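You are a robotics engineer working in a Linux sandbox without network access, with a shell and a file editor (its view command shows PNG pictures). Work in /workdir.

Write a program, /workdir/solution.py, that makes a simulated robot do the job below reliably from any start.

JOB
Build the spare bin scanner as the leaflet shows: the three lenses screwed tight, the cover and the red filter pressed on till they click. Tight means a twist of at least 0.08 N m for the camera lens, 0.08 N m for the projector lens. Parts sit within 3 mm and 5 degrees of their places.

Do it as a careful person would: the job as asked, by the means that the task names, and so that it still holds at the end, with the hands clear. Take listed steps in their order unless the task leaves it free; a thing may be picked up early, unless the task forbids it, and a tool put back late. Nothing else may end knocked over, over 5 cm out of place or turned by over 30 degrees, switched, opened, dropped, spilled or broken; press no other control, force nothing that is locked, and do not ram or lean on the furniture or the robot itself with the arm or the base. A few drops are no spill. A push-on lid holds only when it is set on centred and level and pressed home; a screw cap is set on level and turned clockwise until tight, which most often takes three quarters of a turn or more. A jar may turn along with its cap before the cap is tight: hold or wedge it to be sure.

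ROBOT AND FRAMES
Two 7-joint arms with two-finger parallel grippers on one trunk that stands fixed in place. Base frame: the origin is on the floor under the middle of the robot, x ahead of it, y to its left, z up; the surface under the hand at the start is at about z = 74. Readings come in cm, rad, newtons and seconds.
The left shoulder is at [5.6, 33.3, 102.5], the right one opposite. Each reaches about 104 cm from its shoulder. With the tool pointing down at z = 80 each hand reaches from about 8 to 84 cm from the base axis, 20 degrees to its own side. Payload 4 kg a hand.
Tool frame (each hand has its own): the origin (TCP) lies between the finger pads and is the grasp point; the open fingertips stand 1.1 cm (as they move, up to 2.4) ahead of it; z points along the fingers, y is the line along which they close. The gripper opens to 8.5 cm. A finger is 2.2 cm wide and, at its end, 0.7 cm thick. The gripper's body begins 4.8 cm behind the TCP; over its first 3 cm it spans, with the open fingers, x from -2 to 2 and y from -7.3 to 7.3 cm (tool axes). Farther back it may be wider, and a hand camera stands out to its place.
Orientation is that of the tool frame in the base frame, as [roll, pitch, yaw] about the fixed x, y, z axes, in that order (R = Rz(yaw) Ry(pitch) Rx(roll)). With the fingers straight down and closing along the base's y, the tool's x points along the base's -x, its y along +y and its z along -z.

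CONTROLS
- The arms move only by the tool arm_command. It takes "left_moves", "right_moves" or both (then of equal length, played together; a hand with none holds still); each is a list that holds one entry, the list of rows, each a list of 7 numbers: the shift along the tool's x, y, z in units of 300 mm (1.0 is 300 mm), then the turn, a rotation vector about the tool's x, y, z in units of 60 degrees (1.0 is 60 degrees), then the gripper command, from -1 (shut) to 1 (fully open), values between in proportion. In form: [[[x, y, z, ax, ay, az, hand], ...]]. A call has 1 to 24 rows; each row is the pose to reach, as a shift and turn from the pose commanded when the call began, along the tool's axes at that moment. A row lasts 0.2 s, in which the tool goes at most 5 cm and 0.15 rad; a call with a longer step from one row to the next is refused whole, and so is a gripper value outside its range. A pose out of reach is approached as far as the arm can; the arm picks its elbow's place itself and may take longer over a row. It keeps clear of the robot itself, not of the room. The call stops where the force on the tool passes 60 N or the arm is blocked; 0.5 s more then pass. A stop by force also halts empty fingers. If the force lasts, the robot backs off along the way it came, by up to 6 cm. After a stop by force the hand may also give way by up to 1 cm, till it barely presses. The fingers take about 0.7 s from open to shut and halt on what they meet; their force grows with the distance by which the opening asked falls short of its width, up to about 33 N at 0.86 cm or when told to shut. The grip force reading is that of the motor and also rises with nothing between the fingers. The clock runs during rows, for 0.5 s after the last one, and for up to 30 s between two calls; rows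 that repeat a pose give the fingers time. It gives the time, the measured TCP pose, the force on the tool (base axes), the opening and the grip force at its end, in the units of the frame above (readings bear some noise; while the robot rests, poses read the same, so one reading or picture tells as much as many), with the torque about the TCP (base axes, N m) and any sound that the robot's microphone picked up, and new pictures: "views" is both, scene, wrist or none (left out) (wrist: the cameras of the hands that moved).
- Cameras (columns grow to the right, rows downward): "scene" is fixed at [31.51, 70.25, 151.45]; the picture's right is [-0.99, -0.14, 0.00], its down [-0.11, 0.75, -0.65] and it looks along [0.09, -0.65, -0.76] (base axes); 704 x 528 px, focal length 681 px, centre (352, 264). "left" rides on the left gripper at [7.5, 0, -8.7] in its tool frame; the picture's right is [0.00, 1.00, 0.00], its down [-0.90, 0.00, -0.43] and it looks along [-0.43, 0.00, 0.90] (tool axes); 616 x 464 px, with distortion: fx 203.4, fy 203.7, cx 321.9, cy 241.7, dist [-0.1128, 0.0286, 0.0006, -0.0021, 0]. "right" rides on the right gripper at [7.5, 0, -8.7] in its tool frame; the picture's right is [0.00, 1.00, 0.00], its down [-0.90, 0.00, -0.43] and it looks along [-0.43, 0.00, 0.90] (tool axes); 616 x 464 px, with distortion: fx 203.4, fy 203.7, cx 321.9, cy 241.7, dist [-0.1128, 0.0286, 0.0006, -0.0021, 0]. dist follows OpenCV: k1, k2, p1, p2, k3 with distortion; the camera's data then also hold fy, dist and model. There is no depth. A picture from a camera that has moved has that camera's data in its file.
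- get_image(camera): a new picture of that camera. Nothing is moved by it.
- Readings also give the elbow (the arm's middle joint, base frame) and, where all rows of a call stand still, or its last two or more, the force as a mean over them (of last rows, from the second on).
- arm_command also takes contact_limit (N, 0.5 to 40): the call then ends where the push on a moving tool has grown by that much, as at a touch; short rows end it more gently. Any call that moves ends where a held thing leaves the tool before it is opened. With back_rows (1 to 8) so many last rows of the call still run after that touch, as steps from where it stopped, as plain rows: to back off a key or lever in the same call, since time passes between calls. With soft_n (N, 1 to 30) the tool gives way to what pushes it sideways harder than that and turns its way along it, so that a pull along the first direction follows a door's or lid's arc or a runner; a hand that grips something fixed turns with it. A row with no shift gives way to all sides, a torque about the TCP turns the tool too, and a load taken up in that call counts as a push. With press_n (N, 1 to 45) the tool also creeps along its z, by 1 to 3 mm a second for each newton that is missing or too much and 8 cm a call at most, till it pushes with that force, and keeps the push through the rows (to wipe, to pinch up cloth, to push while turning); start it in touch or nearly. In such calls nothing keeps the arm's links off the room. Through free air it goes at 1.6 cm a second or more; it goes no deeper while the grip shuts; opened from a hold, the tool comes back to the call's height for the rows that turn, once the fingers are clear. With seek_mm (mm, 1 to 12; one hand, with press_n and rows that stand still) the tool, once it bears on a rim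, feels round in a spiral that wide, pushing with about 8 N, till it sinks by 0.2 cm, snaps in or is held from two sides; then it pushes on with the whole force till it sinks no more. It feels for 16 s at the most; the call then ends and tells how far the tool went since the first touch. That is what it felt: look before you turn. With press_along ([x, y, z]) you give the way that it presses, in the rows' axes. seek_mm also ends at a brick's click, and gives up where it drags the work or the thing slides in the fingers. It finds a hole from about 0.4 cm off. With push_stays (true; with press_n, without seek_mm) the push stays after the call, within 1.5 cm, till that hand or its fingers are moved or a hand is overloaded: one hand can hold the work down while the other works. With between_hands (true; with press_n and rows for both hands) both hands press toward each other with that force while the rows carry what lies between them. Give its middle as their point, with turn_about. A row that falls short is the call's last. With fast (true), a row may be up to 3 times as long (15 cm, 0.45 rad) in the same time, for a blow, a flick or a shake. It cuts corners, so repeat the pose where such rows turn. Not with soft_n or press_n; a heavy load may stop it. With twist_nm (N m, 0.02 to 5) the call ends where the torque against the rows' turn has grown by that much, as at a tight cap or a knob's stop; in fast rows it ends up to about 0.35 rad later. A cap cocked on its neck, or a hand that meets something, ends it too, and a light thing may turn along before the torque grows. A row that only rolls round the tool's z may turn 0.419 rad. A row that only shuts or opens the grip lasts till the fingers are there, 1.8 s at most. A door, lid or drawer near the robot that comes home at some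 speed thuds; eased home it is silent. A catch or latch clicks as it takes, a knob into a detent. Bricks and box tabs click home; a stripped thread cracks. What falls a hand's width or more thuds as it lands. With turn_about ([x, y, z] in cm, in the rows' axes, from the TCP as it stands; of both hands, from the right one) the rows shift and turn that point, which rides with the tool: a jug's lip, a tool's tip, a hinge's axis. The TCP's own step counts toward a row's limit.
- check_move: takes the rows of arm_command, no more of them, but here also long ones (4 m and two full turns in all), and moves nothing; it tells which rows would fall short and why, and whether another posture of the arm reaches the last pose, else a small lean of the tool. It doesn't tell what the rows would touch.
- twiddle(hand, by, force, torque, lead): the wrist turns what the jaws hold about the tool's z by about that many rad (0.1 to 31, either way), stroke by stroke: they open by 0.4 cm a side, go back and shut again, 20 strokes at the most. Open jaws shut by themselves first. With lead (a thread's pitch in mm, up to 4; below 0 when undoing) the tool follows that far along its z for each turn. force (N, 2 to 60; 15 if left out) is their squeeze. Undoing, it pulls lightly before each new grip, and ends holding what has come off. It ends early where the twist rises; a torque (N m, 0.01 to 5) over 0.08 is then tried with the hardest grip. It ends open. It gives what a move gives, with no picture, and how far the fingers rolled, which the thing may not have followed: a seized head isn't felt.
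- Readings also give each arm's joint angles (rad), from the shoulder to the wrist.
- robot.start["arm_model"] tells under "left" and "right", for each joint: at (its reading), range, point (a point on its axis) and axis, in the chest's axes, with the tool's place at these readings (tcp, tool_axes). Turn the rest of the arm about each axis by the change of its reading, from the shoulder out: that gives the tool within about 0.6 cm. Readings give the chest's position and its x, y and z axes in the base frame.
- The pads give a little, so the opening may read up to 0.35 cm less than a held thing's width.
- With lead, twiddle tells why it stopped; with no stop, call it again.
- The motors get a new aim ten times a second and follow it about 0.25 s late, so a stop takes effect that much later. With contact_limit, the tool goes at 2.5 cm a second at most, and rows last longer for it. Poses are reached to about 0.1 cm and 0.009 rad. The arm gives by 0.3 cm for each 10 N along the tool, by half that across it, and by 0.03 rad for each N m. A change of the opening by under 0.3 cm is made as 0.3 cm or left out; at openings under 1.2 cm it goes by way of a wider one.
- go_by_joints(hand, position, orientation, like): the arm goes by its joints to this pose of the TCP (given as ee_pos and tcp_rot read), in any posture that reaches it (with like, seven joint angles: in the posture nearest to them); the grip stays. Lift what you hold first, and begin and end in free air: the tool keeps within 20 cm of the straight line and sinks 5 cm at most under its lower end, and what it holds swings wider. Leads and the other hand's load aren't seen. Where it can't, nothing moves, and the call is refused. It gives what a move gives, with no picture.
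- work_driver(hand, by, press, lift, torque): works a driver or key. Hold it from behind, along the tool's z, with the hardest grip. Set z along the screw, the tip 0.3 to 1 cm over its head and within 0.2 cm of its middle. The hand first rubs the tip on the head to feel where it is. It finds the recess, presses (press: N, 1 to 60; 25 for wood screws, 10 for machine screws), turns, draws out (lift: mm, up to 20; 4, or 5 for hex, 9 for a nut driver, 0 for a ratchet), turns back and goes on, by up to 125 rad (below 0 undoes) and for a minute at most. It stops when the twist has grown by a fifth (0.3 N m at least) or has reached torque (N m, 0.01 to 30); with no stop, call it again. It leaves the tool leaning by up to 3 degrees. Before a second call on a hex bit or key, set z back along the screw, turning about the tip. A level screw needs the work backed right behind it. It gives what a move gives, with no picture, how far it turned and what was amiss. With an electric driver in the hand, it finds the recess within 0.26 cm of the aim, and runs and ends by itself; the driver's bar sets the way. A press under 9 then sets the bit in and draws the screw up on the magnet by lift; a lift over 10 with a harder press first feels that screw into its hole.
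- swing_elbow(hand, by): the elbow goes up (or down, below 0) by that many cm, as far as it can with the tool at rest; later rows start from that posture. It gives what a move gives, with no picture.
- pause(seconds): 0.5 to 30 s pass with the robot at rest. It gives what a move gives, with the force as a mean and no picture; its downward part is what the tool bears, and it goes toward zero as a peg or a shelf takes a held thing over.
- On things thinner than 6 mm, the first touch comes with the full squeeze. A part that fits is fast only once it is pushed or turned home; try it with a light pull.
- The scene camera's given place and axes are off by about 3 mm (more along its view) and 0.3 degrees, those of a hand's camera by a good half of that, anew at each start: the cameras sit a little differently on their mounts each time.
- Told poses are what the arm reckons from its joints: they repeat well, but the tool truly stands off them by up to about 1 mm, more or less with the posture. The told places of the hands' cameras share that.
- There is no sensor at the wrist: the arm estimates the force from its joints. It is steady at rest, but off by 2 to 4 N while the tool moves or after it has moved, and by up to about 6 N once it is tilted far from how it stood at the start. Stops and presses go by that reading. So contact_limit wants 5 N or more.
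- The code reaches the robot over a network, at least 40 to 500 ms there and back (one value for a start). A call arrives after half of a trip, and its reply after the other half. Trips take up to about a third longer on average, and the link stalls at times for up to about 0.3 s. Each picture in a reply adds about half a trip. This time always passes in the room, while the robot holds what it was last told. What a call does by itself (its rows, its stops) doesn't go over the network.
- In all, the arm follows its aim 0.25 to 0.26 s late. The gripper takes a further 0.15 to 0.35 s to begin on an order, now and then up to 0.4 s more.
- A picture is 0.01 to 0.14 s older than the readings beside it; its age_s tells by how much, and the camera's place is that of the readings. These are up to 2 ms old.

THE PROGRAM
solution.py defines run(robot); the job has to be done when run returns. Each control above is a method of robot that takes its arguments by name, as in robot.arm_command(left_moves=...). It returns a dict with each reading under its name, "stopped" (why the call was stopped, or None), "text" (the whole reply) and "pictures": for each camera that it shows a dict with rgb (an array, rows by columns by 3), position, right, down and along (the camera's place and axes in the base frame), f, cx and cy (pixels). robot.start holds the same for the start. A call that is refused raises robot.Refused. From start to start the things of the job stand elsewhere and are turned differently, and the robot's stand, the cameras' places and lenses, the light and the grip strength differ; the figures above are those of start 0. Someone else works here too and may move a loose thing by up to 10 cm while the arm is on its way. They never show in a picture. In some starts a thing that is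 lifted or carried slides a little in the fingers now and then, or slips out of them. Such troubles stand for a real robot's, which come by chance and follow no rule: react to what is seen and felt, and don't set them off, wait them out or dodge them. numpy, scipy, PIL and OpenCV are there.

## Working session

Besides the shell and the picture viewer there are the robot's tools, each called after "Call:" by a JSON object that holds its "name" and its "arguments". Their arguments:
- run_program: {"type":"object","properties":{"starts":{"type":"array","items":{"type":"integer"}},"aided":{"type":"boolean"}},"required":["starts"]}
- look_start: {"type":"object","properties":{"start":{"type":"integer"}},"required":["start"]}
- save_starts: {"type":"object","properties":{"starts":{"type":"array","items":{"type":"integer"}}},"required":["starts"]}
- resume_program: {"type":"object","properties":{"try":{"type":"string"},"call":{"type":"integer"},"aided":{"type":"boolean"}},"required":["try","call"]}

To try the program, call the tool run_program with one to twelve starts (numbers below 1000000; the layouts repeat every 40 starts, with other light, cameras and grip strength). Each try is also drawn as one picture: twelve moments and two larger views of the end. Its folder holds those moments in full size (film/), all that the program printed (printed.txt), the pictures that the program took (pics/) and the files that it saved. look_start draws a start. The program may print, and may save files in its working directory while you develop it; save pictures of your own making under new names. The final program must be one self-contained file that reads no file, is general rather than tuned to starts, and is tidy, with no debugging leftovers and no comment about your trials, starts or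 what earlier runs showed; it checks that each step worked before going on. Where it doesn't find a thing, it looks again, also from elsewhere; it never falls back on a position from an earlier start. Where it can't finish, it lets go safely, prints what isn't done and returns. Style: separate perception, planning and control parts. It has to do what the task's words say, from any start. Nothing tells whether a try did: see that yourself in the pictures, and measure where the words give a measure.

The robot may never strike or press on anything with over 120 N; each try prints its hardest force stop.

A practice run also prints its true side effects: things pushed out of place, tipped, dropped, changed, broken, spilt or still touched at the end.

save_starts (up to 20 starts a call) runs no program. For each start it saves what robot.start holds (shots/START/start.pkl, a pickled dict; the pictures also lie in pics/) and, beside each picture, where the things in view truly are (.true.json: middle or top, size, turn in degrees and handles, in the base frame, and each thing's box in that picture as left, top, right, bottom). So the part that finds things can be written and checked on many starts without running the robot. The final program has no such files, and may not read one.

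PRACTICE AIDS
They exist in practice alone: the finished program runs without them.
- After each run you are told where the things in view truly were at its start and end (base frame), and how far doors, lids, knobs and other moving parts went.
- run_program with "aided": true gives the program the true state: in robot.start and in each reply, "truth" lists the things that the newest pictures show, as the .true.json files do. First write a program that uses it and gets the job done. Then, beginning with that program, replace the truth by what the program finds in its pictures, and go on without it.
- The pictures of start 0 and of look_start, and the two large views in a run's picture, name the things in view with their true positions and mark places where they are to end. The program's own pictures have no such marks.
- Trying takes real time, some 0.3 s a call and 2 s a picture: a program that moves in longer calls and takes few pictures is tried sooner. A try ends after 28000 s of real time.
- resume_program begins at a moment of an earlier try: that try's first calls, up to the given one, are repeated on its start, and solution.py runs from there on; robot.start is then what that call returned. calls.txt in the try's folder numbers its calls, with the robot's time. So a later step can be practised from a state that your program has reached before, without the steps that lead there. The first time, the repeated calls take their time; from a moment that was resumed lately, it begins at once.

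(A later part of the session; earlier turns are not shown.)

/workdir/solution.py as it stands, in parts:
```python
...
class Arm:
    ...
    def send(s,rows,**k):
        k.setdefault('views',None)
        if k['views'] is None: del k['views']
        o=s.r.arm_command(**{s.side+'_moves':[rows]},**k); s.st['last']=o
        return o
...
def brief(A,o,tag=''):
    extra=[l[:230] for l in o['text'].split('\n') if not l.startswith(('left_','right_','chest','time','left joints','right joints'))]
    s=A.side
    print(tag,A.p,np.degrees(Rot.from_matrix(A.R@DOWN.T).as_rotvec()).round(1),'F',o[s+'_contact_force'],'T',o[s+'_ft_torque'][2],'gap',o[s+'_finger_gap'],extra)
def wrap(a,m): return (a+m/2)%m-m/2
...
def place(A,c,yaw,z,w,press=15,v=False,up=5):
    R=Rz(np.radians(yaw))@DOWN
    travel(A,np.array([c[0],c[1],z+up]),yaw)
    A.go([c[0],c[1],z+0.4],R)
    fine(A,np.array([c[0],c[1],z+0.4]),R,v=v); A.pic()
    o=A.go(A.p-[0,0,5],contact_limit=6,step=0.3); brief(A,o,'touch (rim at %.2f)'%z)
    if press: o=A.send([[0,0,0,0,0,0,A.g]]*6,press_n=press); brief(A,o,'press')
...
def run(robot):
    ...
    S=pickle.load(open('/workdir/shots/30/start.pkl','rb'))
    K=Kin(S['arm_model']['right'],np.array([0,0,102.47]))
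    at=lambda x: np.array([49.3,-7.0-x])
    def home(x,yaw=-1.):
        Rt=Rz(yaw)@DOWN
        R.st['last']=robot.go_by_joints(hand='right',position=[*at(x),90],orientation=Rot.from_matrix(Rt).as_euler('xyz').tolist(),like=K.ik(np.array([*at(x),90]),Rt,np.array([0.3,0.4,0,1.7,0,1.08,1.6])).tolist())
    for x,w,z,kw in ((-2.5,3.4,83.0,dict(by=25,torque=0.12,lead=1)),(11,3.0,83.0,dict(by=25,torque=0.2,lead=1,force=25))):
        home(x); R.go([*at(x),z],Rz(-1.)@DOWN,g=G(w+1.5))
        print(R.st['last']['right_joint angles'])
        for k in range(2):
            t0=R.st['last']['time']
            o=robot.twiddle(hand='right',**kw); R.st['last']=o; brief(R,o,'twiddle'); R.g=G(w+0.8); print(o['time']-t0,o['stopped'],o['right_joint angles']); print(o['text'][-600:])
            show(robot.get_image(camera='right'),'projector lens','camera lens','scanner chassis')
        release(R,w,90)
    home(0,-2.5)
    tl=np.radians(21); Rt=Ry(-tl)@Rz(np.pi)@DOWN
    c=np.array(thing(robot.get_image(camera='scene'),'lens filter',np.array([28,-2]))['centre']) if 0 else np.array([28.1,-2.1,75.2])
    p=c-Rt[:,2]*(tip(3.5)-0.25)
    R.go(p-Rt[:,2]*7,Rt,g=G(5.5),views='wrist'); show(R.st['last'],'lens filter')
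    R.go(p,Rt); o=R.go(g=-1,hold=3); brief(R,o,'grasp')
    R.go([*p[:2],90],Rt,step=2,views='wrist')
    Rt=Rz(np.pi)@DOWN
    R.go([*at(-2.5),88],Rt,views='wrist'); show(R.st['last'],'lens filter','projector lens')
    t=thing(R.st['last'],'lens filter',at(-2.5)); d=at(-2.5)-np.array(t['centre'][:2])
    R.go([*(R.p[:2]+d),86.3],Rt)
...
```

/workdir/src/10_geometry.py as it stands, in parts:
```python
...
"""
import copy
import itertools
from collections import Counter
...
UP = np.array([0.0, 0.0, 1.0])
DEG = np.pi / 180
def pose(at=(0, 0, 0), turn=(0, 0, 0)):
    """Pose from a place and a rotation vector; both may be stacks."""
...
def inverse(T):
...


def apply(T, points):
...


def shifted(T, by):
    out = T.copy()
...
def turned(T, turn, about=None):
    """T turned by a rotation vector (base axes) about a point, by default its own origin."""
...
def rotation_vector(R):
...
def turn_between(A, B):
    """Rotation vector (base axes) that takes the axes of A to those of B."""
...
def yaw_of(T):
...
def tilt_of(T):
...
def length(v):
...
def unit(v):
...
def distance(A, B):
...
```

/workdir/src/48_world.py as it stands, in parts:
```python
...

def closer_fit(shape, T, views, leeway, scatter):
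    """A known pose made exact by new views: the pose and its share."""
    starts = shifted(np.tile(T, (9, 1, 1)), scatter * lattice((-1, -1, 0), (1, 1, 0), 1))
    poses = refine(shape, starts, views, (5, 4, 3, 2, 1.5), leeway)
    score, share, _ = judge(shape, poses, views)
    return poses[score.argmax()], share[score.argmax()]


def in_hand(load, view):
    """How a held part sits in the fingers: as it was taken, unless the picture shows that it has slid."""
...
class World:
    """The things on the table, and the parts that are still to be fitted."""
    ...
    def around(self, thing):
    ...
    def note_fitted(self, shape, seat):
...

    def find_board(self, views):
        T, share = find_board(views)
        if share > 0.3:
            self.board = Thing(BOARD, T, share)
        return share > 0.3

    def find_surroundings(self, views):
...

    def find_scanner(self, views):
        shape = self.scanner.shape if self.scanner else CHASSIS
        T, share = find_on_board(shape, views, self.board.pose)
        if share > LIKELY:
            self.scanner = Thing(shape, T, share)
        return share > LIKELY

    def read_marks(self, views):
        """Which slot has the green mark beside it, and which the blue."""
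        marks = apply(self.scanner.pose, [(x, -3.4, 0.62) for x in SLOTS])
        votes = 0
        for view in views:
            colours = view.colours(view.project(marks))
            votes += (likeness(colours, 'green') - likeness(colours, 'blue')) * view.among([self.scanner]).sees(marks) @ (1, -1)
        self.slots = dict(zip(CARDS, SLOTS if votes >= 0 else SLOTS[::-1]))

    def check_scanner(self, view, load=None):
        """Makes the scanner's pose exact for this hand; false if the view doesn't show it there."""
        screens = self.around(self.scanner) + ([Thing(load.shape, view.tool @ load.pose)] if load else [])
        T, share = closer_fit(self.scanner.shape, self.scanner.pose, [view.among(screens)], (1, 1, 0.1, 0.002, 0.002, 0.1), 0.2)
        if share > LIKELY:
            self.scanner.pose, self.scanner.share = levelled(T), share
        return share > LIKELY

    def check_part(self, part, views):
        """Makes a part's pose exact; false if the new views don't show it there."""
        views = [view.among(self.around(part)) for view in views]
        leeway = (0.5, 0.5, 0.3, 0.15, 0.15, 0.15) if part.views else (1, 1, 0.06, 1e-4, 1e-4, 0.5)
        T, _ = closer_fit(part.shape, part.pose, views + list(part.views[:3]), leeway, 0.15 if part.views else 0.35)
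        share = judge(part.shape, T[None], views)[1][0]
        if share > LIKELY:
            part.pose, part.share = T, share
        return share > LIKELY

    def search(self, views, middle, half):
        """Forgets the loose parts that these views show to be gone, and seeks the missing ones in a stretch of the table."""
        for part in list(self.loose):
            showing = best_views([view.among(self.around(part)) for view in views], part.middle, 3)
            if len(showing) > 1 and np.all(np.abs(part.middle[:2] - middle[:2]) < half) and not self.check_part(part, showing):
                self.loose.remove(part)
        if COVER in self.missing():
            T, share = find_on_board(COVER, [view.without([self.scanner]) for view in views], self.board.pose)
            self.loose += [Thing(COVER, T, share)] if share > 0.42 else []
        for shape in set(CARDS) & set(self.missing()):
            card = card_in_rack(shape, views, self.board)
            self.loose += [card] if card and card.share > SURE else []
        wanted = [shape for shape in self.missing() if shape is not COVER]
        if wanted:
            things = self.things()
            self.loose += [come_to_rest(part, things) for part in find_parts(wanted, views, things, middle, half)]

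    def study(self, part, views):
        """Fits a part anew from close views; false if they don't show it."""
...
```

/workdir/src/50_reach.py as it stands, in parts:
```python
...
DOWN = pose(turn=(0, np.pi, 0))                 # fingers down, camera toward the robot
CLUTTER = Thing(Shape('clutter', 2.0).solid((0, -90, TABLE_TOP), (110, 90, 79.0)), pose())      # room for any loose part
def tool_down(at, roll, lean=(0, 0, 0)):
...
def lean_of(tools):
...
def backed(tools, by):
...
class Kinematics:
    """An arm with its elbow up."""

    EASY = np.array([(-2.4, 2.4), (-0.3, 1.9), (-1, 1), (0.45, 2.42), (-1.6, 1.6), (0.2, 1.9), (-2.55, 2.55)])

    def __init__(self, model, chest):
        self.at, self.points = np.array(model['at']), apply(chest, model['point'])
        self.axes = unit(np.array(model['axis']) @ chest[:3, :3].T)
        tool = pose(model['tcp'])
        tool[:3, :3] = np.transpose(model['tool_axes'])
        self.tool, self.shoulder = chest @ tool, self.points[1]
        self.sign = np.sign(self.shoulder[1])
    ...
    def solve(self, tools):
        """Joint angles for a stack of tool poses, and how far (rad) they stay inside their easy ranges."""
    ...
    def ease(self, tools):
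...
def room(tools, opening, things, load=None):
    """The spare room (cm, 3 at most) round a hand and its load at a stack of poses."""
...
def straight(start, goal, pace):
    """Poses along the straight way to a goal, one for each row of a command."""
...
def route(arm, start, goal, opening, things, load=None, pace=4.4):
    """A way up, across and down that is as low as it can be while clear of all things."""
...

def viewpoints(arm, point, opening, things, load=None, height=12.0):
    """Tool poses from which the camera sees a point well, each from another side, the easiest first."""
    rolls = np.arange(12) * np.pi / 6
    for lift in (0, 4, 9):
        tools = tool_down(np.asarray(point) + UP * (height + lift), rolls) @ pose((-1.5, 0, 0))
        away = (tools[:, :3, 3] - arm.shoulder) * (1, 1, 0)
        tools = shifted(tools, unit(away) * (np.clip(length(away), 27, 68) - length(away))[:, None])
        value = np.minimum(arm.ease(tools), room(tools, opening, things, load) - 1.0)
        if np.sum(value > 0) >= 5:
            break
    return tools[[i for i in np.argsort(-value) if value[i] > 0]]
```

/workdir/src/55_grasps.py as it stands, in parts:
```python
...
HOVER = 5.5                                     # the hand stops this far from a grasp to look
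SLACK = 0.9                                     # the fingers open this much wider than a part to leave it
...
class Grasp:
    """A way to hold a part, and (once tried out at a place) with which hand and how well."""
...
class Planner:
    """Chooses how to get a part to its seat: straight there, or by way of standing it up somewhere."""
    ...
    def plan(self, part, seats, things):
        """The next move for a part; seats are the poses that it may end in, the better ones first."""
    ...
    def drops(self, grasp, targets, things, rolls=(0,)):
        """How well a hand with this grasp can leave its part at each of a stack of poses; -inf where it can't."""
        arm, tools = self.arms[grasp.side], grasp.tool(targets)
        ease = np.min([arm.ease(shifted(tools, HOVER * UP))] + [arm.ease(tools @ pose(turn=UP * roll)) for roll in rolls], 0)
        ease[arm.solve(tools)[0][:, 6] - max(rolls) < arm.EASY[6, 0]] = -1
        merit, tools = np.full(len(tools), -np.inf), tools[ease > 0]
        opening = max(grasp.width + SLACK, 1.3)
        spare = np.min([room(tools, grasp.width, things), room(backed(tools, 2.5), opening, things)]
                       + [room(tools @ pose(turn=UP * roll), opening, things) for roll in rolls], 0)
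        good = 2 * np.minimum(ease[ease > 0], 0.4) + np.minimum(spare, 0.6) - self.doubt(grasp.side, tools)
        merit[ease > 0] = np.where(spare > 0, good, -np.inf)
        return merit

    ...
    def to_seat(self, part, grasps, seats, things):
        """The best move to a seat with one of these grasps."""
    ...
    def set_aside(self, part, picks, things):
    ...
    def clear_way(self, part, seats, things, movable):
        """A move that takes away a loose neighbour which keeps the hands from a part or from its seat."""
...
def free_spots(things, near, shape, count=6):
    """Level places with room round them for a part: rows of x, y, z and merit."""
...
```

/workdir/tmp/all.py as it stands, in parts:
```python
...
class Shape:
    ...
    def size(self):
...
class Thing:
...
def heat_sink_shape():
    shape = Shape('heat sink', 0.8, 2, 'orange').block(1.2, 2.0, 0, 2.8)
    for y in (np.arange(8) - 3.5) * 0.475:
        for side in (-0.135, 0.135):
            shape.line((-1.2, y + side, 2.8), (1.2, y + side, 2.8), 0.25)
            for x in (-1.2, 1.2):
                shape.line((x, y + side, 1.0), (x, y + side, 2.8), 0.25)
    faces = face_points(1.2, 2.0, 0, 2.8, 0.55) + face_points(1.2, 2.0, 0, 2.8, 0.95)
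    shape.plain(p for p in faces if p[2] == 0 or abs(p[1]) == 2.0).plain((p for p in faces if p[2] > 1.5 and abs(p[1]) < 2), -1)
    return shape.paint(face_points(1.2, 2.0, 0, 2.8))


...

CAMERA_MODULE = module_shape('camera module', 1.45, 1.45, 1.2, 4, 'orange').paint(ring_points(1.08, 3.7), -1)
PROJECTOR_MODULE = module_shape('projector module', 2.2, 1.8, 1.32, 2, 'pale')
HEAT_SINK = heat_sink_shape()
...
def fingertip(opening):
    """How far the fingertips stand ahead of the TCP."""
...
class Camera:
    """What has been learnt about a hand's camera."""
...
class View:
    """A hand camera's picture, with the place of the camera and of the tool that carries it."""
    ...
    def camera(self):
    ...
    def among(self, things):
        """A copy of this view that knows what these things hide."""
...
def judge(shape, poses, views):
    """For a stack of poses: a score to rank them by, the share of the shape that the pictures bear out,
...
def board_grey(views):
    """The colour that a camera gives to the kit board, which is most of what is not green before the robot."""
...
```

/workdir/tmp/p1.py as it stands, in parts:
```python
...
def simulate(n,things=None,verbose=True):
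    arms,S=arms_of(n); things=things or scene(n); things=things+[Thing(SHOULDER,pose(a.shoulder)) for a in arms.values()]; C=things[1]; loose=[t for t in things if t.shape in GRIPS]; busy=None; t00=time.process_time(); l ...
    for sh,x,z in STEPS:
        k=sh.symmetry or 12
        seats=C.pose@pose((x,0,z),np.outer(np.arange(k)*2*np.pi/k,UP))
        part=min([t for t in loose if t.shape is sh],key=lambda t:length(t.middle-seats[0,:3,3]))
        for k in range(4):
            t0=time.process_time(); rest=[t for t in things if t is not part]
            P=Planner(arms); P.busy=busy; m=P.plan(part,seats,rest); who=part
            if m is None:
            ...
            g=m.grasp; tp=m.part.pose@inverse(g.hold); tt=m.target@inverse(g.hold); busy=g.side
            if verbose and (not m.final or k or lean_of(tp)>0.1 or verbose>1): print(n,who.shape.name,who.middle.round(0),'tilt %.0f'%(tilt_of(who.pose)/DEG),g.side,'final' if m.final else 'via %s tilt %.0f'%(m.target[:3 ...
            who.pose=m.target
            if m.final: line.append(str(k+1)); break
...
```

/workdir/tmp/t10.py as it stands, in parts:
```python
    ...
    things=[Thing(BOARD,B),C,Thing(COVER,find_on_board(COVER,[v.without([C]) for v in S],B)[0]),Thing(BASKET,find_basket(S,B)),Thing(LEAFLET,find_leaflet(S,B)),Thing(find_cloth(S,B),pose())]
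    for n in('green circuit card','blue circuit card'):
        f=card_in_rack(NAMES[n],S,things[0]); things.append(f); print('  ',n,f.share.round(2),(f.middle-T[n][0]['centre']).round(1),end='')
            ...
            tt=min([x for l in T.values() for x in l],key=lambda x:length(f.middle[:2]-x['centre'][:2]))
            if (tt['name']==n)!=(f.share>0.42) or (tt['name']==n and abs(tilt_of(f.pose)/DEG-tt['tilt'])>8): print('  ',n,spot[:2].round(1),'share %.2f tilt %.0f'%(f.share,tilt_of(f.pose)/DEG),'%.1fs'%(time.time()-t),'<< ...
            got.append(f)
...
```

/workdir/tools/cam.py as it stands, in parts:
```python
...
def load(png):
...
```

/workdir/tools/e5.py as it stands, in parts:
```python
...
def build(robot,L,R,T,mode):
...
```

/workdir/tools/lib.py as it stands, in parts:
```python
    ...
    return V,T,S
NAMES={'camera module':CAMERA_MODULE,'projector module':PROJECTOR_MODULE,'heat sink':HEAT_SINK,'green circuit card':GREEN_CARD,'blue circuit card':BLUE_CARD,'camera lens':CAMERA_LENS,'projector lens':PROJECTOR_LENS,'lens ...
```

```bash
cd /workdir; python3 - <<'EOF'
p='/workdir/src/55_grasps.py'; s=open(p).read()
s=s.replace('''        ease[arm.solve(tools)[0][:, 6] - max(rolls) < arm.EASY[6, 0]] = -1
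''','')
open(p,'w').write(s)
p='/workdir/src/50_reach.py'; s=open(p).read()
s=s.replace("(0.45, 2.42), (-1.6, 1.6), (0.2, 1.9)","(0.45, 2.46), (-1.6, 1.6), (0.15, 1.9)")
open(p,'w').write(s)
EOF
cat > src/60_control.py <<'EOF'
# ======================================================================
# Control: one hand
# ======================================================================

class Setback(Exception):
    """Something did not go as planned."""


class Lost(Setback):
    """A part is not where it should be; it was last known at this place."""

    def __init__(self, why, place):
        super().__init__(why)
        self.place = place


class Hand:
    def __init__(self, robot, side, readings):
        self.robot, self.side, self.readings = robot, side, readings
        chest = pose(readings['chest position'])
        chest[:3, :3] = np.transpose(readings['chest axes'])
        self.arm, self.camera = Kinematics(readings['arm_model'][side], chest), Camera()
        self.aim, self.opening = self.tool, FULL_OPENING        # as last commanded
        self.load, self.width = None, 0.0                       # the held part, in the tool frame

    @property
    def tool(self):
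        turn = Rotation.from_euler('xyz', self.readings[f'{self.side}_tcp_rot']).as_rotvec()
        return pose(self.readings[f'{self.side}_ee_pos'], turn)

    @property
    def gap(self):
        return self.readings[f'{self.side}_finger_gap']

    @property
    def held(self):
        """The pose of the held part."""
        return self.tool @ self.load.pose

    def view(self, reply):
        return View(reply['pictures'][self.side], self.tool, self.gap, self.camera)

    def call(self, control, **arguments):
        try:
            reply = getattr(self.robot, control)(**arguments)
        except self.robot.Refused as refusal:
            raise Setback(f'{control} was refused: {refusal}') from refusal
        self.readings.update(reply)
        return reply

    def command(self, poses, **options):
        """One call that takes the tool through these poses."""
        steps = inverse(self.aim) @ poses
        grip = np.full(len(poses), np.clip(2 * self.opening / FULL_OPENING - 1, -1, 1))
        rows = np.c_[steps[:, :3, 3] / 30, rotation_vector(steps[:, :3, :3]) / (60 * DEG), grip]
        reply = self.call('arm_command', **{f'{self.side}_moves': [rows.tolist()]}, **options)
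        self.aim = poses[-1] if not reply['stopped'] and self.is_at(poses[-1], 0.18, 0.016) else self.tool
        if self.load and self.gap < max(self.width - 1.2, 0.1):
            lost = Lost(f'the {self.load.shape.name} slipped out of the fingers', apply(self.held, self.load.shape.middle))
            self.load = None
            raise lost
        return reply

    def is_at(self, goal, within, angle):
        return distance(self.tool, goal) < within and length(turn_between(self.tool, goal)) < angle

    def still(self, rows, **options):
        return self.command(np.tile(self.aim, (rows, 1, 1)), **options)

    def follow(self, poses, look=False):
        """Moves through free air; with look, gives the view from the end."""
        goal, poses = poses[-1], np.concatenate([poses, poses[-1:]]) if look else poses
        for chunk in np.array_split(poses, -(-len(poses) // 20)):
            last = look and len(poses) == len(chunk)
            poses = poses[len(chunk):]
            reply = self.command(chunk, **({'views': 'wrist'} if last else {}))
            if reply['stopped']:
                raise Setback(reply['stopped'])
            if not self.is_at(chunk[-1], 3.0, 0.12):
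                raise Setback(f'the {self.side} hand did not get where it was sent')
        return self.view(reply) if look else None

    def move(self, goal, look=False, pace=2.5):
        return self.follow(straight(self.aim, goal, pace), look)

    def travel(self, goal, things, look=False):
        opening = self.width if self.load else max(self.opening, self.gap)
        view = self.follow(route(self.arm, self.aim, goal, opening, things, self.load), look)
        if not self.is_at(goal, 0.6, 0.04):
            view = self.move(goal, look)
        if not self.is_at(goal, 0.6, 0.04):
            raise Setback(f'the {self.side} hand did not get where it was sent')
        return view

    def creep(self, goal, by_way_of=None, limit=8.0):
        """Moves slowly toward a pose until something is felt; gives the way that is left."""
        poses = straight(self.aim, goal, 0.5)
        if by_way_of is not None:
            poses = np.concatenate([straight(self.aim, by_way_of, 0.8), straight(by_way_of, goal, 0.5)])
        self.command(poses[:24], contact_limit=limit)
        if distance(self.tool, goal) > 0.25:                    # the force reading is rough while the arm moves
            self.command(straight(self.aim, goal, 0.3)[:24], contact_limit=limit)
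        return distance(self.tool, goal)

    def settle(self, goal, points, within):
        """Brings the tool to a pose so exactly that these points (tool frame) are nearly where they belong."""
        aim = goal
        for _ in range(6):
            wiggle = aim @ pose((0, 0, -0.4), (0, 0, 0.03))     # the arm ignores very small steps
            self.command(np.concatenate([straight(self.aim, wiggle, 1.5), aim[None]]))
            if np.abs(apply(self.tool, points) - apply(goal, points))[:, :2].max() < within:
                break
            aim = shifted(turned(self.aim, 0.8 * turn_between(self.tool, goal)), 0.8 * (goal - self.tool)[:3, 3])
        if not self.is_at(goal, 0.4, 0.04):
            raise Setback(f'the {self.side} hand did not get where it was sent')

    def press(self, force, **options):
        """Presses straight down; gives what was heard."""
        along = -self.aim[2, :3]
        reply = self.still(4, press_n=force, press_along=along.tolist(), **options)
        self.aim = shifted(self.tool, -0.05 * force * UP)       # the arm gave by so much
        return reply.get('heard')

    def set_fingers(self, opening):
        self.opening = opening
        aim = self.aim
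        self.still(3)
        self.aim = aim

    def grip(self, shape, hold, width):
        """Shuts the fingers on a part of this width."""
        self.set_fingers(0.0)
        if not -0.45 < self.gap - width < 0.6 or self.gap < 0.1:
            raise Lost(f'the fingers did not close on the {shape.name}', apply(self.tool @ hold, shape.middle))
        self.load, self.width = Thing(shape, hold), self.gap

    def let_go(self):
        self.load = None
        self.set_fingers(min(max(self.gap + SLACK, 1.3), FULL_OPENING))

    def back_off(self, by=4.0, look=False):
        goal = backed(self.tool, by)
        return self.follow(straight(self.aim, goal, 2.0), look)

    def lift(self, by, look=False):
        return self.follow(straight(self.aim, shifted(self.tool, by * UP), 1.5), look)

    def turn_screw(self, by, torque):
        """Turns what stands between the fingers; gives how far, and whether the twist was reached."""
        reply = self.call('twiddle', hand=self.side, by=by, torque=torque, lead=float(np.sign(by)), force=25)
        self.aim, self.opening, self.load = self.tool, self.gap, None
        return abs(reply.get('fingers rolled', 0.0)), 'torque asked' in (reply['stopped'] or '')

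    def unwind(self, goal):
        """Goes by its joints to a pose in free air, with the elbow up."""
        like = self.arm.solve(goal[None])[0][0]
        self.call('go_by_joints', hand=self.side, position=goal[:3, 3].tolist(), like=like.tolist(),
                  orientation=Rotation.from_matrix(goal[:3, :3]).as_euler('xyz').tolist())
        self.aim = self.tool

    def raise_elbow(self):
        if abs(self.readings[f'{self.side}_joint angles'][2]) > 0.6:
            self.call('swing_elbow', hand=self.side, by=30.0)
            self.aim = self.tool


EOF
cat > src/70_job.py <<'EOF'
# ======================================================================
# The job
# ======================================================================

@dataclass(frozen=True)
class Step:
    """A part, and the place of its foot in the chassis."""
    shape: Shape
    along: float
    height: float
    rim: float                                  # the foot meets the rim of its seat this far above that place
    entered: float                              # and has found its way in when it is less than this far above it


STEPS = (                                       # in the leaflet's order; the marks tell the cards' slots
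    Step(GREEN_CARD, None, 1.0, 1.2, 0.6),
    Step(BLUE_CARD, None, 1.0, 1.2, 0.6),
    Step(CAMERA_MODULE, -11.0, 1.0, 1.2, 0.6),
    Step(CAMERA_MODULE, 11.0, 1.0, 1.2, 0.6),
    Step(PROJECTOR_MODULE, -2.5, 1.0, 1.2, 0.6),
    Step(HEAT_SINK, 2.93, 1.0, 1.2, 0.6),
    Step(COVER, 0.0, 1.6, 0.6, 0.42),
    Step(CAMERA_LENS, -11.0, 4.25, 0.45, 0.36),
    Step(CAMERA_LENS, 11.0, 4.25, 0.45, 0.36),
    Step(PROJECTOR_LENS, -2.5, 4.25, 0.45, 0.36),
    Step(FILTER, -2.5, 7.55, 0.6, 0.42),
)
TIGHT = 0.16                                    # N m: twice what is asked
THREAD = 19.0                                   # a lens turns about this far till it is tight
ATTEMPTS = 10                                   # moves and setbacks allowed for one step


class Job:
    def __init__(self, robot):
        readings = dict(robot.start)
        self.hands = {side: Hand(robot, side, readings) for side in ('left', 'right')}
        self.planner = Planner({side: hand.arm for side, hand in self.hands.items()})
        self.world = World([step.shape for step in STEPS], [Thing(SHOULDER, pose(hand.arm.shoulder)) for hand in self.hands.values()])
        self.first_views = [hand.view(robot.start) for hand in self.hands.values()]
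        self.surveys = 0

    # ---- the hands take turns

    def use(self, side):
        """The hand on this side, once the other one is out of the way."""
        if self.planner.busy not in (None, side):
            self.park(self.hands[self.planner.busy])
        self.planner.busy = side
        return self.hands[side]

    def park(self, hand):
        sign = hand.arm.sign
        hand.travel(tool_down((36, 48 * sign, 98), sign * np.pi / 2), self.world.things())
        hand.raise_elbow()

    def look_from(self, hand, tools):
        views = []
        for tool in tools:
            try:
                views.append(hand.travel(tool, self.world.things(), look=True))
            except Setback as setback:
                if isinstance(setback, Lost):
                    raise
                print(f'One view is left out: {setback}.')
        return views

    def look_round(self, point, count=3, height=12.0):
        """Views of a point from several sides, by the hand that is at work if it can get there."""
        busy = self.hands[self.planner.busy]
        near = point[1] * busy.arm.sign > -12 or busy.load
        hand = busy if near else self.use('left' if point[1] > 0 else 'right')
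        if not hand.load:
            hand.opening = FULL_OPENING
        tools = viewpoints(hand.arm, point, hand.width if hand.load else FULL_OPENING, self.world.things(), hand.load, height)
        return self.look_from(hand, spread_out(hand.arm, hand.aim, tools, count))

    # ---- finding things

    def get_ready(self):
        """Brings both arms to an easy posture, finds the kit board and learns about the cameras."""
        for hand in sorted(self.hands.values(), key=lambda hand: -hand.tool[1, 3] * hand.arm.sign):
            hand.unwind(tool_down((42, 32 * hand.arm.sign, 100), hand.arm.sign * np.pi / 2))
        views = self.first_views
        for x, y, z in ((42, 30, 100), (34, 26, 106), (50, 24, 108)):
            for hand in self.hands.values():
                views += self.look_from(hand, [tool_down((x, y * hand.arm.sign, z), hand.arm.sign * np.pi / 2)])
            if self.world.find_board(views):
                break
        else:
            raise Setback('the kit board was not found')
        self.park(self.hands['right'])
        views = {side: self.overview(self.use(side)) for side in self.hands}
        wide = views['left'] + views['right']
        for side, hand in self.hands.items():
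            hand.camera.grey = board_grey(views[side])
        self.world.find_board(wide)
        self.world.find_surroundings(wide)
        if not self.world.find_scanner(wide):
            self.survey()
        for side in ('right', 'left'):
            self.calibrate(self.use(side), views[side])
        self.world.find_board(wide)
        self.world.search(wide, self.world.board.middle, (25, 42))

    def overview(self, hand):
        """Views of the hand's half of the table, each time from other places."""
        sign, (x, y, _) = hand.arm.sign, self.world.board.middle
        dx, dy, dz = ((0, 0, 0), (3, 6, -2), (-3, -4, -3))[self.surveys % 3]
        places = np.array([(x + i + dx, y + (j + dy) * sign, 95 + dz) for i, j in ((-9, 34), (10, 34), (10, 12), (-9, 12))])
        hand.opening = FULL_OPENING
        return self.look_from(hand, within_reach(hand.arm, tool_down(places, sign * np.pi / 2)))

    def calibrate(self, hand, wide):
        for _ in range(2):
            scanner = self.world.scanner
            tools = viewpoints(hand.arm, scanner.middle + (0, 4 * hand.arm.sign, 0), FULL_OPENING, self.world.things(), height=11)
            close = self.look_from(hand, spread_out(hand.arm, hand.aim, tools, 3))
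            if close and (self.world.check_scanner(close[-1]) or self.world.find_scanner(close[-2:])):
                scanner = self.world.scanner
                showing = [view for view in wide + close if judge(CHASSIS, scanner.pose[None], [view])[1][0] > 0.3]
                if sum(view in showing for view in close) > 1:
                    scanner.pose = calibrate(CHASSIS, scanner.pose, showing)
                    self.world.read_marks(close)
                    return
            self.survey()
        raise Setback('the chassis was not seen well enough')

    def survey(self):
        """Looks over the whole table again."""
        self.surveys += 1
        sides = sorted(self.hands, key=lambda side: side != self.planner.busy)
        views = [view for side in sides for view in self.overview(self.use(side))]
        self.world.find_board(views)
        if not self.world.find_scanner(views) and self.world.scanner is None:
            raise Setback('the chassis was not found')
        self.world.search(views, self.world.board.middle, (28, 50))

    def search_near(self, place):
        views = self.look_round(np.r_[place[:2], BOARD_TOP + 1], height=15)
        if views:
            self.world.search(views, place, (15, 15))

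    def choose_part(self, shape, seat):
        """A loose part of this shape whose pose is well known; an upright one if there is a choice."""
        for _ in range(4):
            parts = [part for part in self.world.loose if part.shape is shape]
            if not parts:
                self.survey()
                continue
            part = min(parts, key=lambda part: length(part.middle - seat[:3, 3]) + 50 * tilt_of(part.pose))
            if part.views and not any(length(view.eye - part.middle) < 24.5 and view.tool[2, 3] < 92 for view in part.views):
                place, part = part.middle, self.world.study(part, self.look_round(part.middle, 2, height=10))
                if part is None:
                    self.search_near(place)
                    continue
            return part
        raise Setback(f'no {shape.name} was found')

    # ---- moving parts

    def take(self, move):
        """Picks a part up; false if a close look showed that the grasp needs to be planned anew."""
        hand, part, grasp = self.use(move.grasp.side), move.part, move.grasp
        things, planned = self.world.things(but=part), grasp.tool(part.pose)
        self.planner.failed.append((hand.side, planned))
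        hand.opening = grasp.opening
        view = hand.travel(backed(planned, HOVER), self.world.things(), look=True)
        if not self.world.check_part(part, [view]):
            self.planner.failed.pop()
            self.world.loose.remove(part)
            raise Lost(f'the {part.shape.name} is no longer where it was', part.middle)
        tool = grasp.tool(part.pose)
        if room(tool[None], grasp.opening, things)[0] < -0.1 or length(turn_between(tool, planned)) > 0.2:
            self.planner.failed.pop()
            return False
        if hand.creep(tool, backed(tool, HOVER - 1.5)) > 0.45:
            raise Lost(f'the fingers met something on their way to the {part.shape.name}', part.middle)
        hand.grip(part.shape, shifted(grasp.hold, (inverse(hand.tool) @ tool)[:3, 3] * (1, 0, 1)), grasp.width)
        self.planner.failed.pop()
        self.world.loose.remove(part)
        hand.lift(3.0)
        return True

    def set_down(self, hand, target):
        """Leaves the held part resting on a free spot."""
        shape = hand.load.shape
        view = hand.travel(shifted(target, 4.5 * UP) @ inverse(hand.load.pose), self.world.things(), look=True)
        hand.load = in_hand(hand.load, view)
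        hand.creep(shifted(target, -0.1 * UP) @ inverse(hand.load.pose), shifted(target, 3 * UP) @ inverse(hand.load.pose), 6.0)
        self.world.loose.append(Thing(shape, shifted(target, (hand.held - target)[:3, 3] * (1, 1, 0))))
        hand.let_go()
        hand.back_off(HOVER)

    def line_up(self, hand, step, seat):
        """Holds the part over its seat (scanner frame) and looks at both; false if it has slid too far to be fitted."""
        for _ in range(4):
            over = self.world.scanner.pose @ seat
            over = shifted(over, UP * 5.0 + 7 * over[:3, 1]) if step.shape is COVER else shifted(over, UP * (step.rim + 1.8))
            view = self.approach(hand, over, look=True)
            before, hand.load = hand.load.pose, in_hand(hand.load, view)
            grasp = Grasp(hand.load.pose, hand.width, True, side=hand.side)
            if not self.world.check_scanner(view, hand.load):
                self.world.find_scanner(self.look_round(self.world.scanner.middle, height=17))
            elif distance(before, hand.load.pose) < 0.3 and length(turn_between(before, hand.load.pose)) < 4 * DEG:
                return True
            elif not np.isfinite(self.planner.drops(grasp, (self.world.scanner.pose @ seat)[None], self.world.things())[0]):
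                break
        return False

    def approach(self, hand, target, look=False):
        """Brings the held part to a pose near its seat."""
        tool = target @ inverse(hand.load.pose)
        if hand.is_at(tool, 2.5, 0.4) or length((tool - hand.aim)[:2, 3]) < 0.5 and hand.is_at(tool, 9, 0.1):
            return hand.move(tool, look, pace=1.5)
        return hand.travel(tool, self.world.things(), look)

    def insert(self, hand, step, seat):
        """Lowers the held part into its seat; false if it does not go in."""
        corners = step.shape.corners[step.shape.corners[:, 2] < 0.01]
        for attempt in range(4):
            if not self.line_up(hand, step, seat):
                return False
            target = self.world.scanner.pose @ seat
            if step.shape is COVER:
                hand.move(shifted(target, 5.0 * UP) @ inverse(hand.load.pose))
            hand.settle(shifted(target, UP * (step.rim + 0.3)) @ inverse(hand.load.pose), apply(hand.load.pose, corners), 0.05)
            force = 10 if step.shape in (COVER, FILTER) else 7
            hand.press(force)
            if hand.held[2, 3] - target[2, 3] > step.entered and attempt:
                hand.press(force, seek_mm=4)
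            if hand.held[2, 3] - target[2, 3] < step.entered:
                return True
            print(f'The {step.shape.name} did not find its seat.')
            hand.lift(5.0 if step.shape is COVER else 1.8)
        return False

    def press_home(self, hand, step, target):
        """Presses the held part on till it clicks: by the grip, or else with the fingertips on its top."""
        clicked = hand.press(24) or hand.press(29)
        hand.let_go()
        top = target[2, 3] + step.shape.size[2]
        for force in () if clicked else (30, 42):
            hand.lift(3.0)
            hand.set_fingers(2.7 if step.shape is FILTER else 0.0)
            place = apply(target, (0, 0, 0) if step.shape is FILTER else (0.8, 0, 0))
            hand.move(tool_down((*place[:2], top + fingertip(hand.opening) + 0.7), yaw_of(hand.aim @ DOWN)))
            clicked = hand.press(force)
            if clicked:
                break
        return bool(clicked)

    def screw_tight(self, hand, step, target):
        """Turns the lens that stands in its socket till it is tight."""
        width = hand.width
        centred = tool_down(target[:3, 3] + UP * (1.55 + fingertip(width)), yaw_of(hand.aim @ DOWN))
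        if length((hand.tool - centred)[:2, 3]) > 0.1 or lean_of(hand.tool) > 1.5 * DEG:
            hand.let_go()
            hand.lift(1.0)
            hand.settle(centred, [(0, 0, 2)], 0.06)
        turned_by, tight = hand.turn_screw(THREAD + 5, TIGHT)
        if not tight:
            more, tight = hand.turn_screw(THREAD, TIGHT)
            turned_by += more
        return tight and turned_by > THREAD - 5

    def fit(self, hand, step, target):
        """Fits the held part; false if it had to be put down again."""
        seat = inverse(self.world.scanner.pose) @ target
        if not self.insert(hand, step, seat):
            self.put_away(hand)
            return False
        target, fast = self.world.scanner.pose @ seat, True
        if step.shape in LENSES:
            fast = self.screw_tight(hand, step, target)
        elif step.shape in (COVER, FILTER):
            fast = self.press_home(hand, step, target)
        else:
            hand.let_go()
        view = hand.back_off(6.5, look=True)
        hand.raise_elbow()
        there = self.world.shows_seated(step.shape, seat, [view])
        there = there or self.world.shows_seated(step.shape, seat, self.look_round(target[:3, 3], 2))
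        if not there:
            raise Lost(f'the {step.shape.name} is not in its seat', target[:3, 3])
        if not fast:
            self.world.loose.append(Thing(step.shape, self.world.scanner.pose @ seat))
            raise Setback(f'the {step.shape.name} is not fast')
        self.world.note_fitted(step.shape, seat)
        return True

    def put_away(self, hand):
        """Sets the held part down on a free spot."""
        hand.lift(4.0)
        grasp = Grasp(hand.load.pose, hand.width, False, side=hand.side)
        move = self.planner.set_aside(Thing(hand.load.shape, hand.held), [grasp], self.world.things())
        if move is None:
            raise Setback(f'there is no place to put the {hand.load.shape.name} down')
        self.set_down(hand, move.target)

    def seats(self, step):
        along = self.world.slots[step.shape] if step.along is None else step.along
        count = step.shape.symmetry or 12
        return self.world.scanner.pose @ pose((along, 0, step.height), np.outer(np.arange(count) * 2 * np.pi / count, UP))

    def advance(self, step):
        """Makes one move toward a step's end; true once the step is done."""
        busy = self.hands[self.planner.busy]
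        if busy.load:
            move = self.planner.to_seat(Thing(busy.load.shape, busy.held), [Grasp(busy.load.pose, busy.width, True, side=busy.side)],
                                        self.seats(step), self.world.things()) if busy.load.shape is step.shape else None
            return self.fit(busy, step, move.target) if move else self.put_away(busy)
        part = self.choose_part(step.shape, self.seats(step)[0])
        things, seats = self.world.things(but=part), self.seats(step)
        movable = [other for other in self.world.loose if other is not part and other.shape not in CARDS]
        move = self.planner.plan(part, seats, things) or self.planner.clear_way(part, seats, things, movable)
        if move is None:
            self.world.loose.remove(part)
            raise Lost(f'no way was found to take the {step.shape.name}', part.middle)
        if not self.take(move):
            return False
        hand = self.hands[move.grasp.side]
        return self.fit(hand, step, move.target) if move.final else self.set_down(hand, move.target)

    def recover(self, setback):
        """Gets the hand clear after a setback, and looks for what was lost."""
        hand = self.hands[self.planner.busy]
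        if not hand.load and hand.tool[2, 3] < 90:
            hand.let_go()
            hand.back_off()
        elif hand.tool[2, 3] < 90:
            hand.lift(4.0)
        hand.raise_elbow()
        if isinstance(setback, Lost):
            self.search_near(setback.place)

    def do(self, step):
        setback = None
        for _ in range(ATTEMPTS):
            try:
                if setback:
                    self.recover(setback)
                setback = None
                if self.advance(step):
                    return
            except Setback as trouble:
                print(f'Setback: {trouble}.')
                setback = trouble
        raise Setback(f'the {step.shape.name} could not be fitted')

    def finish(self):
        """Puts down what is still held and takes the hands clear."""
        for hand in self.hands.values():
            for action in (self.put_away, self.lower_and_let_go) if hand.load else ():
                with contextlib.suppress(Setback):
                    if hand.load:
                        action(hand)
            with contextlib.suppress(Setback):
                if hand.side == self.planner.busy:
                    hand.back_off()
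                    self.park(hand)

    def lower_and_let_go(self, hand):
        spots = free_spots(self.world.things(), hand.held[:3, 3], CAMERA_MODULE)
        if len(spots):
            hand.travel(shifted(hand.aim, spots[0, :3] + 6 * UP - hand.held[:3, 3]), self.world.things())
        hand.press(6)
        hand.let_go()


def run(robot):
    job, left = Job(robot), list(STEPS)
    try:
        job.get_ready()
        while left:
            job.do(left[0])
            print(f'Fitted: {left.pop(0).shape.name}.')
    except Setback as setback:
        print(f'Stopped: {setback}.')
    finally:
        job.finish()
        print('Not done: ' + ', '.join(step.shape.name for step in left) + '.' if left else 'The scanner is built.')
EOF
python3 - <<'EOF'
p='/workdir/src/10_geometry.py'; s=open(p).read()
s=s.replace("import copy\n","import contextlib\nimport copy\n"); open(p,'w').write(s)
p='/workdir/src/50_reach.py'; s=open(p).read()
i=s.index('def viewpoints')
s=s[:i]+'''def within_reach(arm, tools):
    """Tool poses moved toward or away from the shoulder to where the arm gets with ease."""
    away = (tools[:, :3, 3] - arm.shoulder) * (1, 1, 0)
    return shifted(tools, unit(away) * (np.clip(length(away), 28, 68) - length(away))[:, None])


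def viewpoints(arm, point, opening, things, load=None, height=12.0):
    """Tool poses from which the camera sees a point well, each from another side."""
    rolls = np.arange(12) * np.pi / 6
    for lift in (0, 4, 9):
        tools = within_reach(arm, tool_down(np.asarray(point) + UP * (height + lift), rolls) @ pose((-1.5, 0, 0)))
        good = (arm.ease(tools) > 0.02) & (room(tools, opening, things + [CLUTTER], load) > 1.0)
        if good.sum() >= 5:
            break
    return tools[good]


def spread_out(arm, start, tools, count):
    """A few of the tool poses, about a quarter of a roll apart, in the order of the least rolling."""
    if len(tools) <= count:
        return tools
    wrist = arm.solve(np.concatenate([start[None], tools]))[0][:, 6]
    now, wrist = wrist[0], wrist[1:]
    span = min(1.6 * (count - 1), np.ptp(wrist))
    middle = np.clip(now, wrist.min() + span / 2, wrist.max() - span / 2)
    wanted = middle + np.linspace(-span, span, count) / 2 * (1 if now < middle else -1)
    return tools[list(dict.fromkeys(np.abs(wrist - wanted[:, None]).argmin(1)))]


'''
open(p,'w').write(s)
p='/workdir/src/48_world.py'; s=open(p).read()
s=s.replace('''    def search(self, views''','''    def shows_seated(self, shape, seat, views):
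        """Whether the views show a part in this seat (scanner frame)."""
        if not views:
            return False
        part = Thing(shape, self.scanner.pose @ seat)
        views = [view.among(self.around(part)) for view in views]
        return closer_fit(shape, part.pose, views, (0.1, 0.1, 0.1, 0.01, 0.01, 0.02), 0.08)[1] > 0.3

    def search(self, views''')
open(p,'w').write(s)
EOF
cat > tools/probe.py <<'EOF'

# ---- development probes ----
np.set_printoptions(precision=2,suppress=True,linewidth=200)
_N={'camera module':CAMERA_MODULE,'projector module':PROJECTOR_MODULE,'heat sink':HEAT_SINK,'green circuit card':GREEN_CARD,'blue circuit card':BLUE_CARD,'camera lens':CAMERA_LENS,'projector lens':PROJECTOR_LENS,'lens filter':FILTER,'scanner cover':COVER,'scanner chassis':CHASSIS}
_S={'r':{}, 'n':0}
import time as _t
def _say(*a): print('   [%d t%.0f c%.0f]'%(_S['n'],_S['r'].get('time',0),_t.process_time()),*a)
def _tr(shape,at):
    shape=CHASSIS if shape is SCANNER else shape
    c=[t for t in _S['r'].get('truth',[]) if _N.get(t['name']) is shape]
    if not c: return ''
    t=min(c,key=lambda t:length(np.array(t['centre'])-at))
    return 'TRUE %s yaw %s tilt %s d %s'%(t['centre'],t.get('yaw'),t.get('tilt'),(at-np.array(t['centre']))[:2])
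def _d(t): return '%s %s yaw %.1f tilt %.0f share %.2f%s'%(t.shape.name,t.middle,yaw_of(t.pose)/DEG,tilt_of(t.pose)/DEG,t.share,' free' if t.views else '')
def _wrap(owner,name,after):
    f=getattr(owner,name) if not isinstance(owner,dict) else owner[name]
    def g(*a,**k):
        r=f(*a,**k)
        try: after(r,*a,**k)
        except Exception as e: print('probe',name,repr(e))
        return r
    owner.__setitem__(name,g) if isinstance(owner,dict) else setattr(owner,name,g)
def _call(r,h,control,**k):
    _S['r']=h.readings; _S['n']+=1
    x=[l[:200] for l in r['text'].split('\n') if not l.startswith(('left_','right_','chest','time','left joints','right joints','truth'))]
    if x or control!='arm_command': _say(h.side,control,{a:b for a,b in k.items() if a in('press_n','seek_mm','by','contact_limit')},x,h.tool[:3,3],'gap',h.gap,'q',np.array(h.readings[h.side+'_joint angles']))
_wrap(Hand,'call',_call)
_wrap(Hand,'press',lambda r,h,f,**k:_say('press',f,k,r,'tool',h.tool[:3,3],'foot',h.held[:3,3] if h.load else None,'F',h.readings[h.side+'_contact_force'],'gap',h.gap))
_wrap(Hand,'settle',lambda r,h,g,p,w:_say('settle err',(h.tool-g)[:3,3],turn_between(g,h.tool)*1000,'goal',g[:3,3]))
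_wrap(Hand,'grip',lambda r,h,s,hold,w:_say('grip',s.name,h.gap,w,'tool',h.tool[:3,3]))
_wrap(World,'search',lambda r,w,*a:[_say('loose',_d(t),_tr(t.shape,t.middle)) for t in w.loose])
_wrap(World,'study',lambda r,w,p,v:_say('study',_d(p),'->',r and _d(r),_tr(p.shape,(r or p).middle)))
_wrap(World,'find_scanner',lambda r,w,v:_say('find_scanner',r,w.scanner and _d(w.scanner)))
_wrap(World,'find_board',lambda r,w,v:_say('find_board',r,w.board and _d(w.board)))
_wrap(World,'read_marks',lambda r,w,v:_say('marks',list(w.slots.values()),_d(w.scanner),'mount',v[0].source.mount[:3,3],rotation_vector(v[0].source.mount[:3,:3])*1000))
_wrap(World,'check_scanner',lambda r,w,v,l=None:_say('check_scanner',r,_d(w.scanner),_tr(CHASSIS,w.scanner.middle)))
_wrap(World,'check_part',lambda r,w,p,v:len(v)==1 and _say('check_part',r,_d(p),_tr(p.shape,p.middle)))
_last={}
_wrap(globals(),'closer_fit',lambda r,*a:_last.update(fit=r))
_wrap(World,'shows_seated',lambda r,w,s,seat,v:_say('seated',r,s.name,'share %.2f'%_last['fit'][1],'off',(inverse(w.scanner.pose@seat)@_last['fit'][0])[:3,3],_tr(s,apply(w.scanner.pose@seat,s.middle))))
_wrap(globals(),'in_hand',lambda r,l,v:_say('in_hand',l.shape.name,'share %.2f'%r.share,'shift',(r.pose-l.pose)[:3,3],'turn',turn_between(l.pose,r.pose)/DEG,'z %.2f'%apply(v.tool@r.pose,l.shape.middle)[2],_tr(l.shape,apply(v.tool@r.pose,l.shape.middle))))
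def _take(f):
    def g(j,m):
        tp,tt=m.grasp.tool(m.part.pose),m.grasp.tool(m.target)
        _say('PLAN',_d(m.part),m.grasp.side,'final' if m.final else 'via %s tilt %.0f'%(m.target[:3,3].round(0),tilt_of(m.target)/DEG),'lean %.0f->%.0f'%(lean_of(tp)/DEG,lean_of(tt)/DEG),'w %.1f/%.1f'%(m.grasp.width,m.grasp.opening),'merit %.2f'%m.grasp.merit)
        return f(j,m)
    return g
Job.take=_take(Job.take)
MAX_CALLS=700; MAX_WALL=2100
EOF
cat > tools/build.sh <<'EOF'
#!/bin/bash
# build.sh [dev]: concatenates src into solution.py; with dev, adds probes and the watchdog
cd /workdir
cat src/*.py > solution.py
if [ "$1" = dev ]; then cat tools/probe.py tools/guard.py >> solution.py; fi
if [ -n "$2" ]; then echo "MAX_WALL=$2" >> solution.py; fi
python3 -c "import ast;ast.parse(open('solution.py').read())" && python3 -m pyflakes solution.py 2>/dev/null | head -20
EOF
chmod +x tools/build.sh; tools/build.sh dev 1200; python3 -c "import solution"; wc -l solution.py
```

```text
2207 solution.py
```

```bash
cd /workdir; python3 - <<'EOF'
p='/workdir/src/70_job.py'; s=open(p).read()
s=s.replace('''        if not hand.load and hand.tool[2, 3] < 90:
            hand.let_go()
            hand.back_off()
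        elif hand.tool[2, 3] < 90:
            hand.lift(4.0)
''','''        if not hand.load and hand.opening == 0:
            hand.let_go()
        if hand.tool[2, 3] < 90:
            hand.lift(4.0) if hand.load else hand.back_off()
''')
open(p,'w').write(s)
p='/workdir/src/60_control.py'; s=open(p).read()
s=s.replace("goal, poses = poses[-1], np.concatenate([poses, poses[-1:]]) if look else poses","poses = np.concatenate([poses, poses[-1:]]) if look else poses")
open(p,'w').write(s)
EOF
tools/build.sh dev 1200
```

```text
(no output)
```

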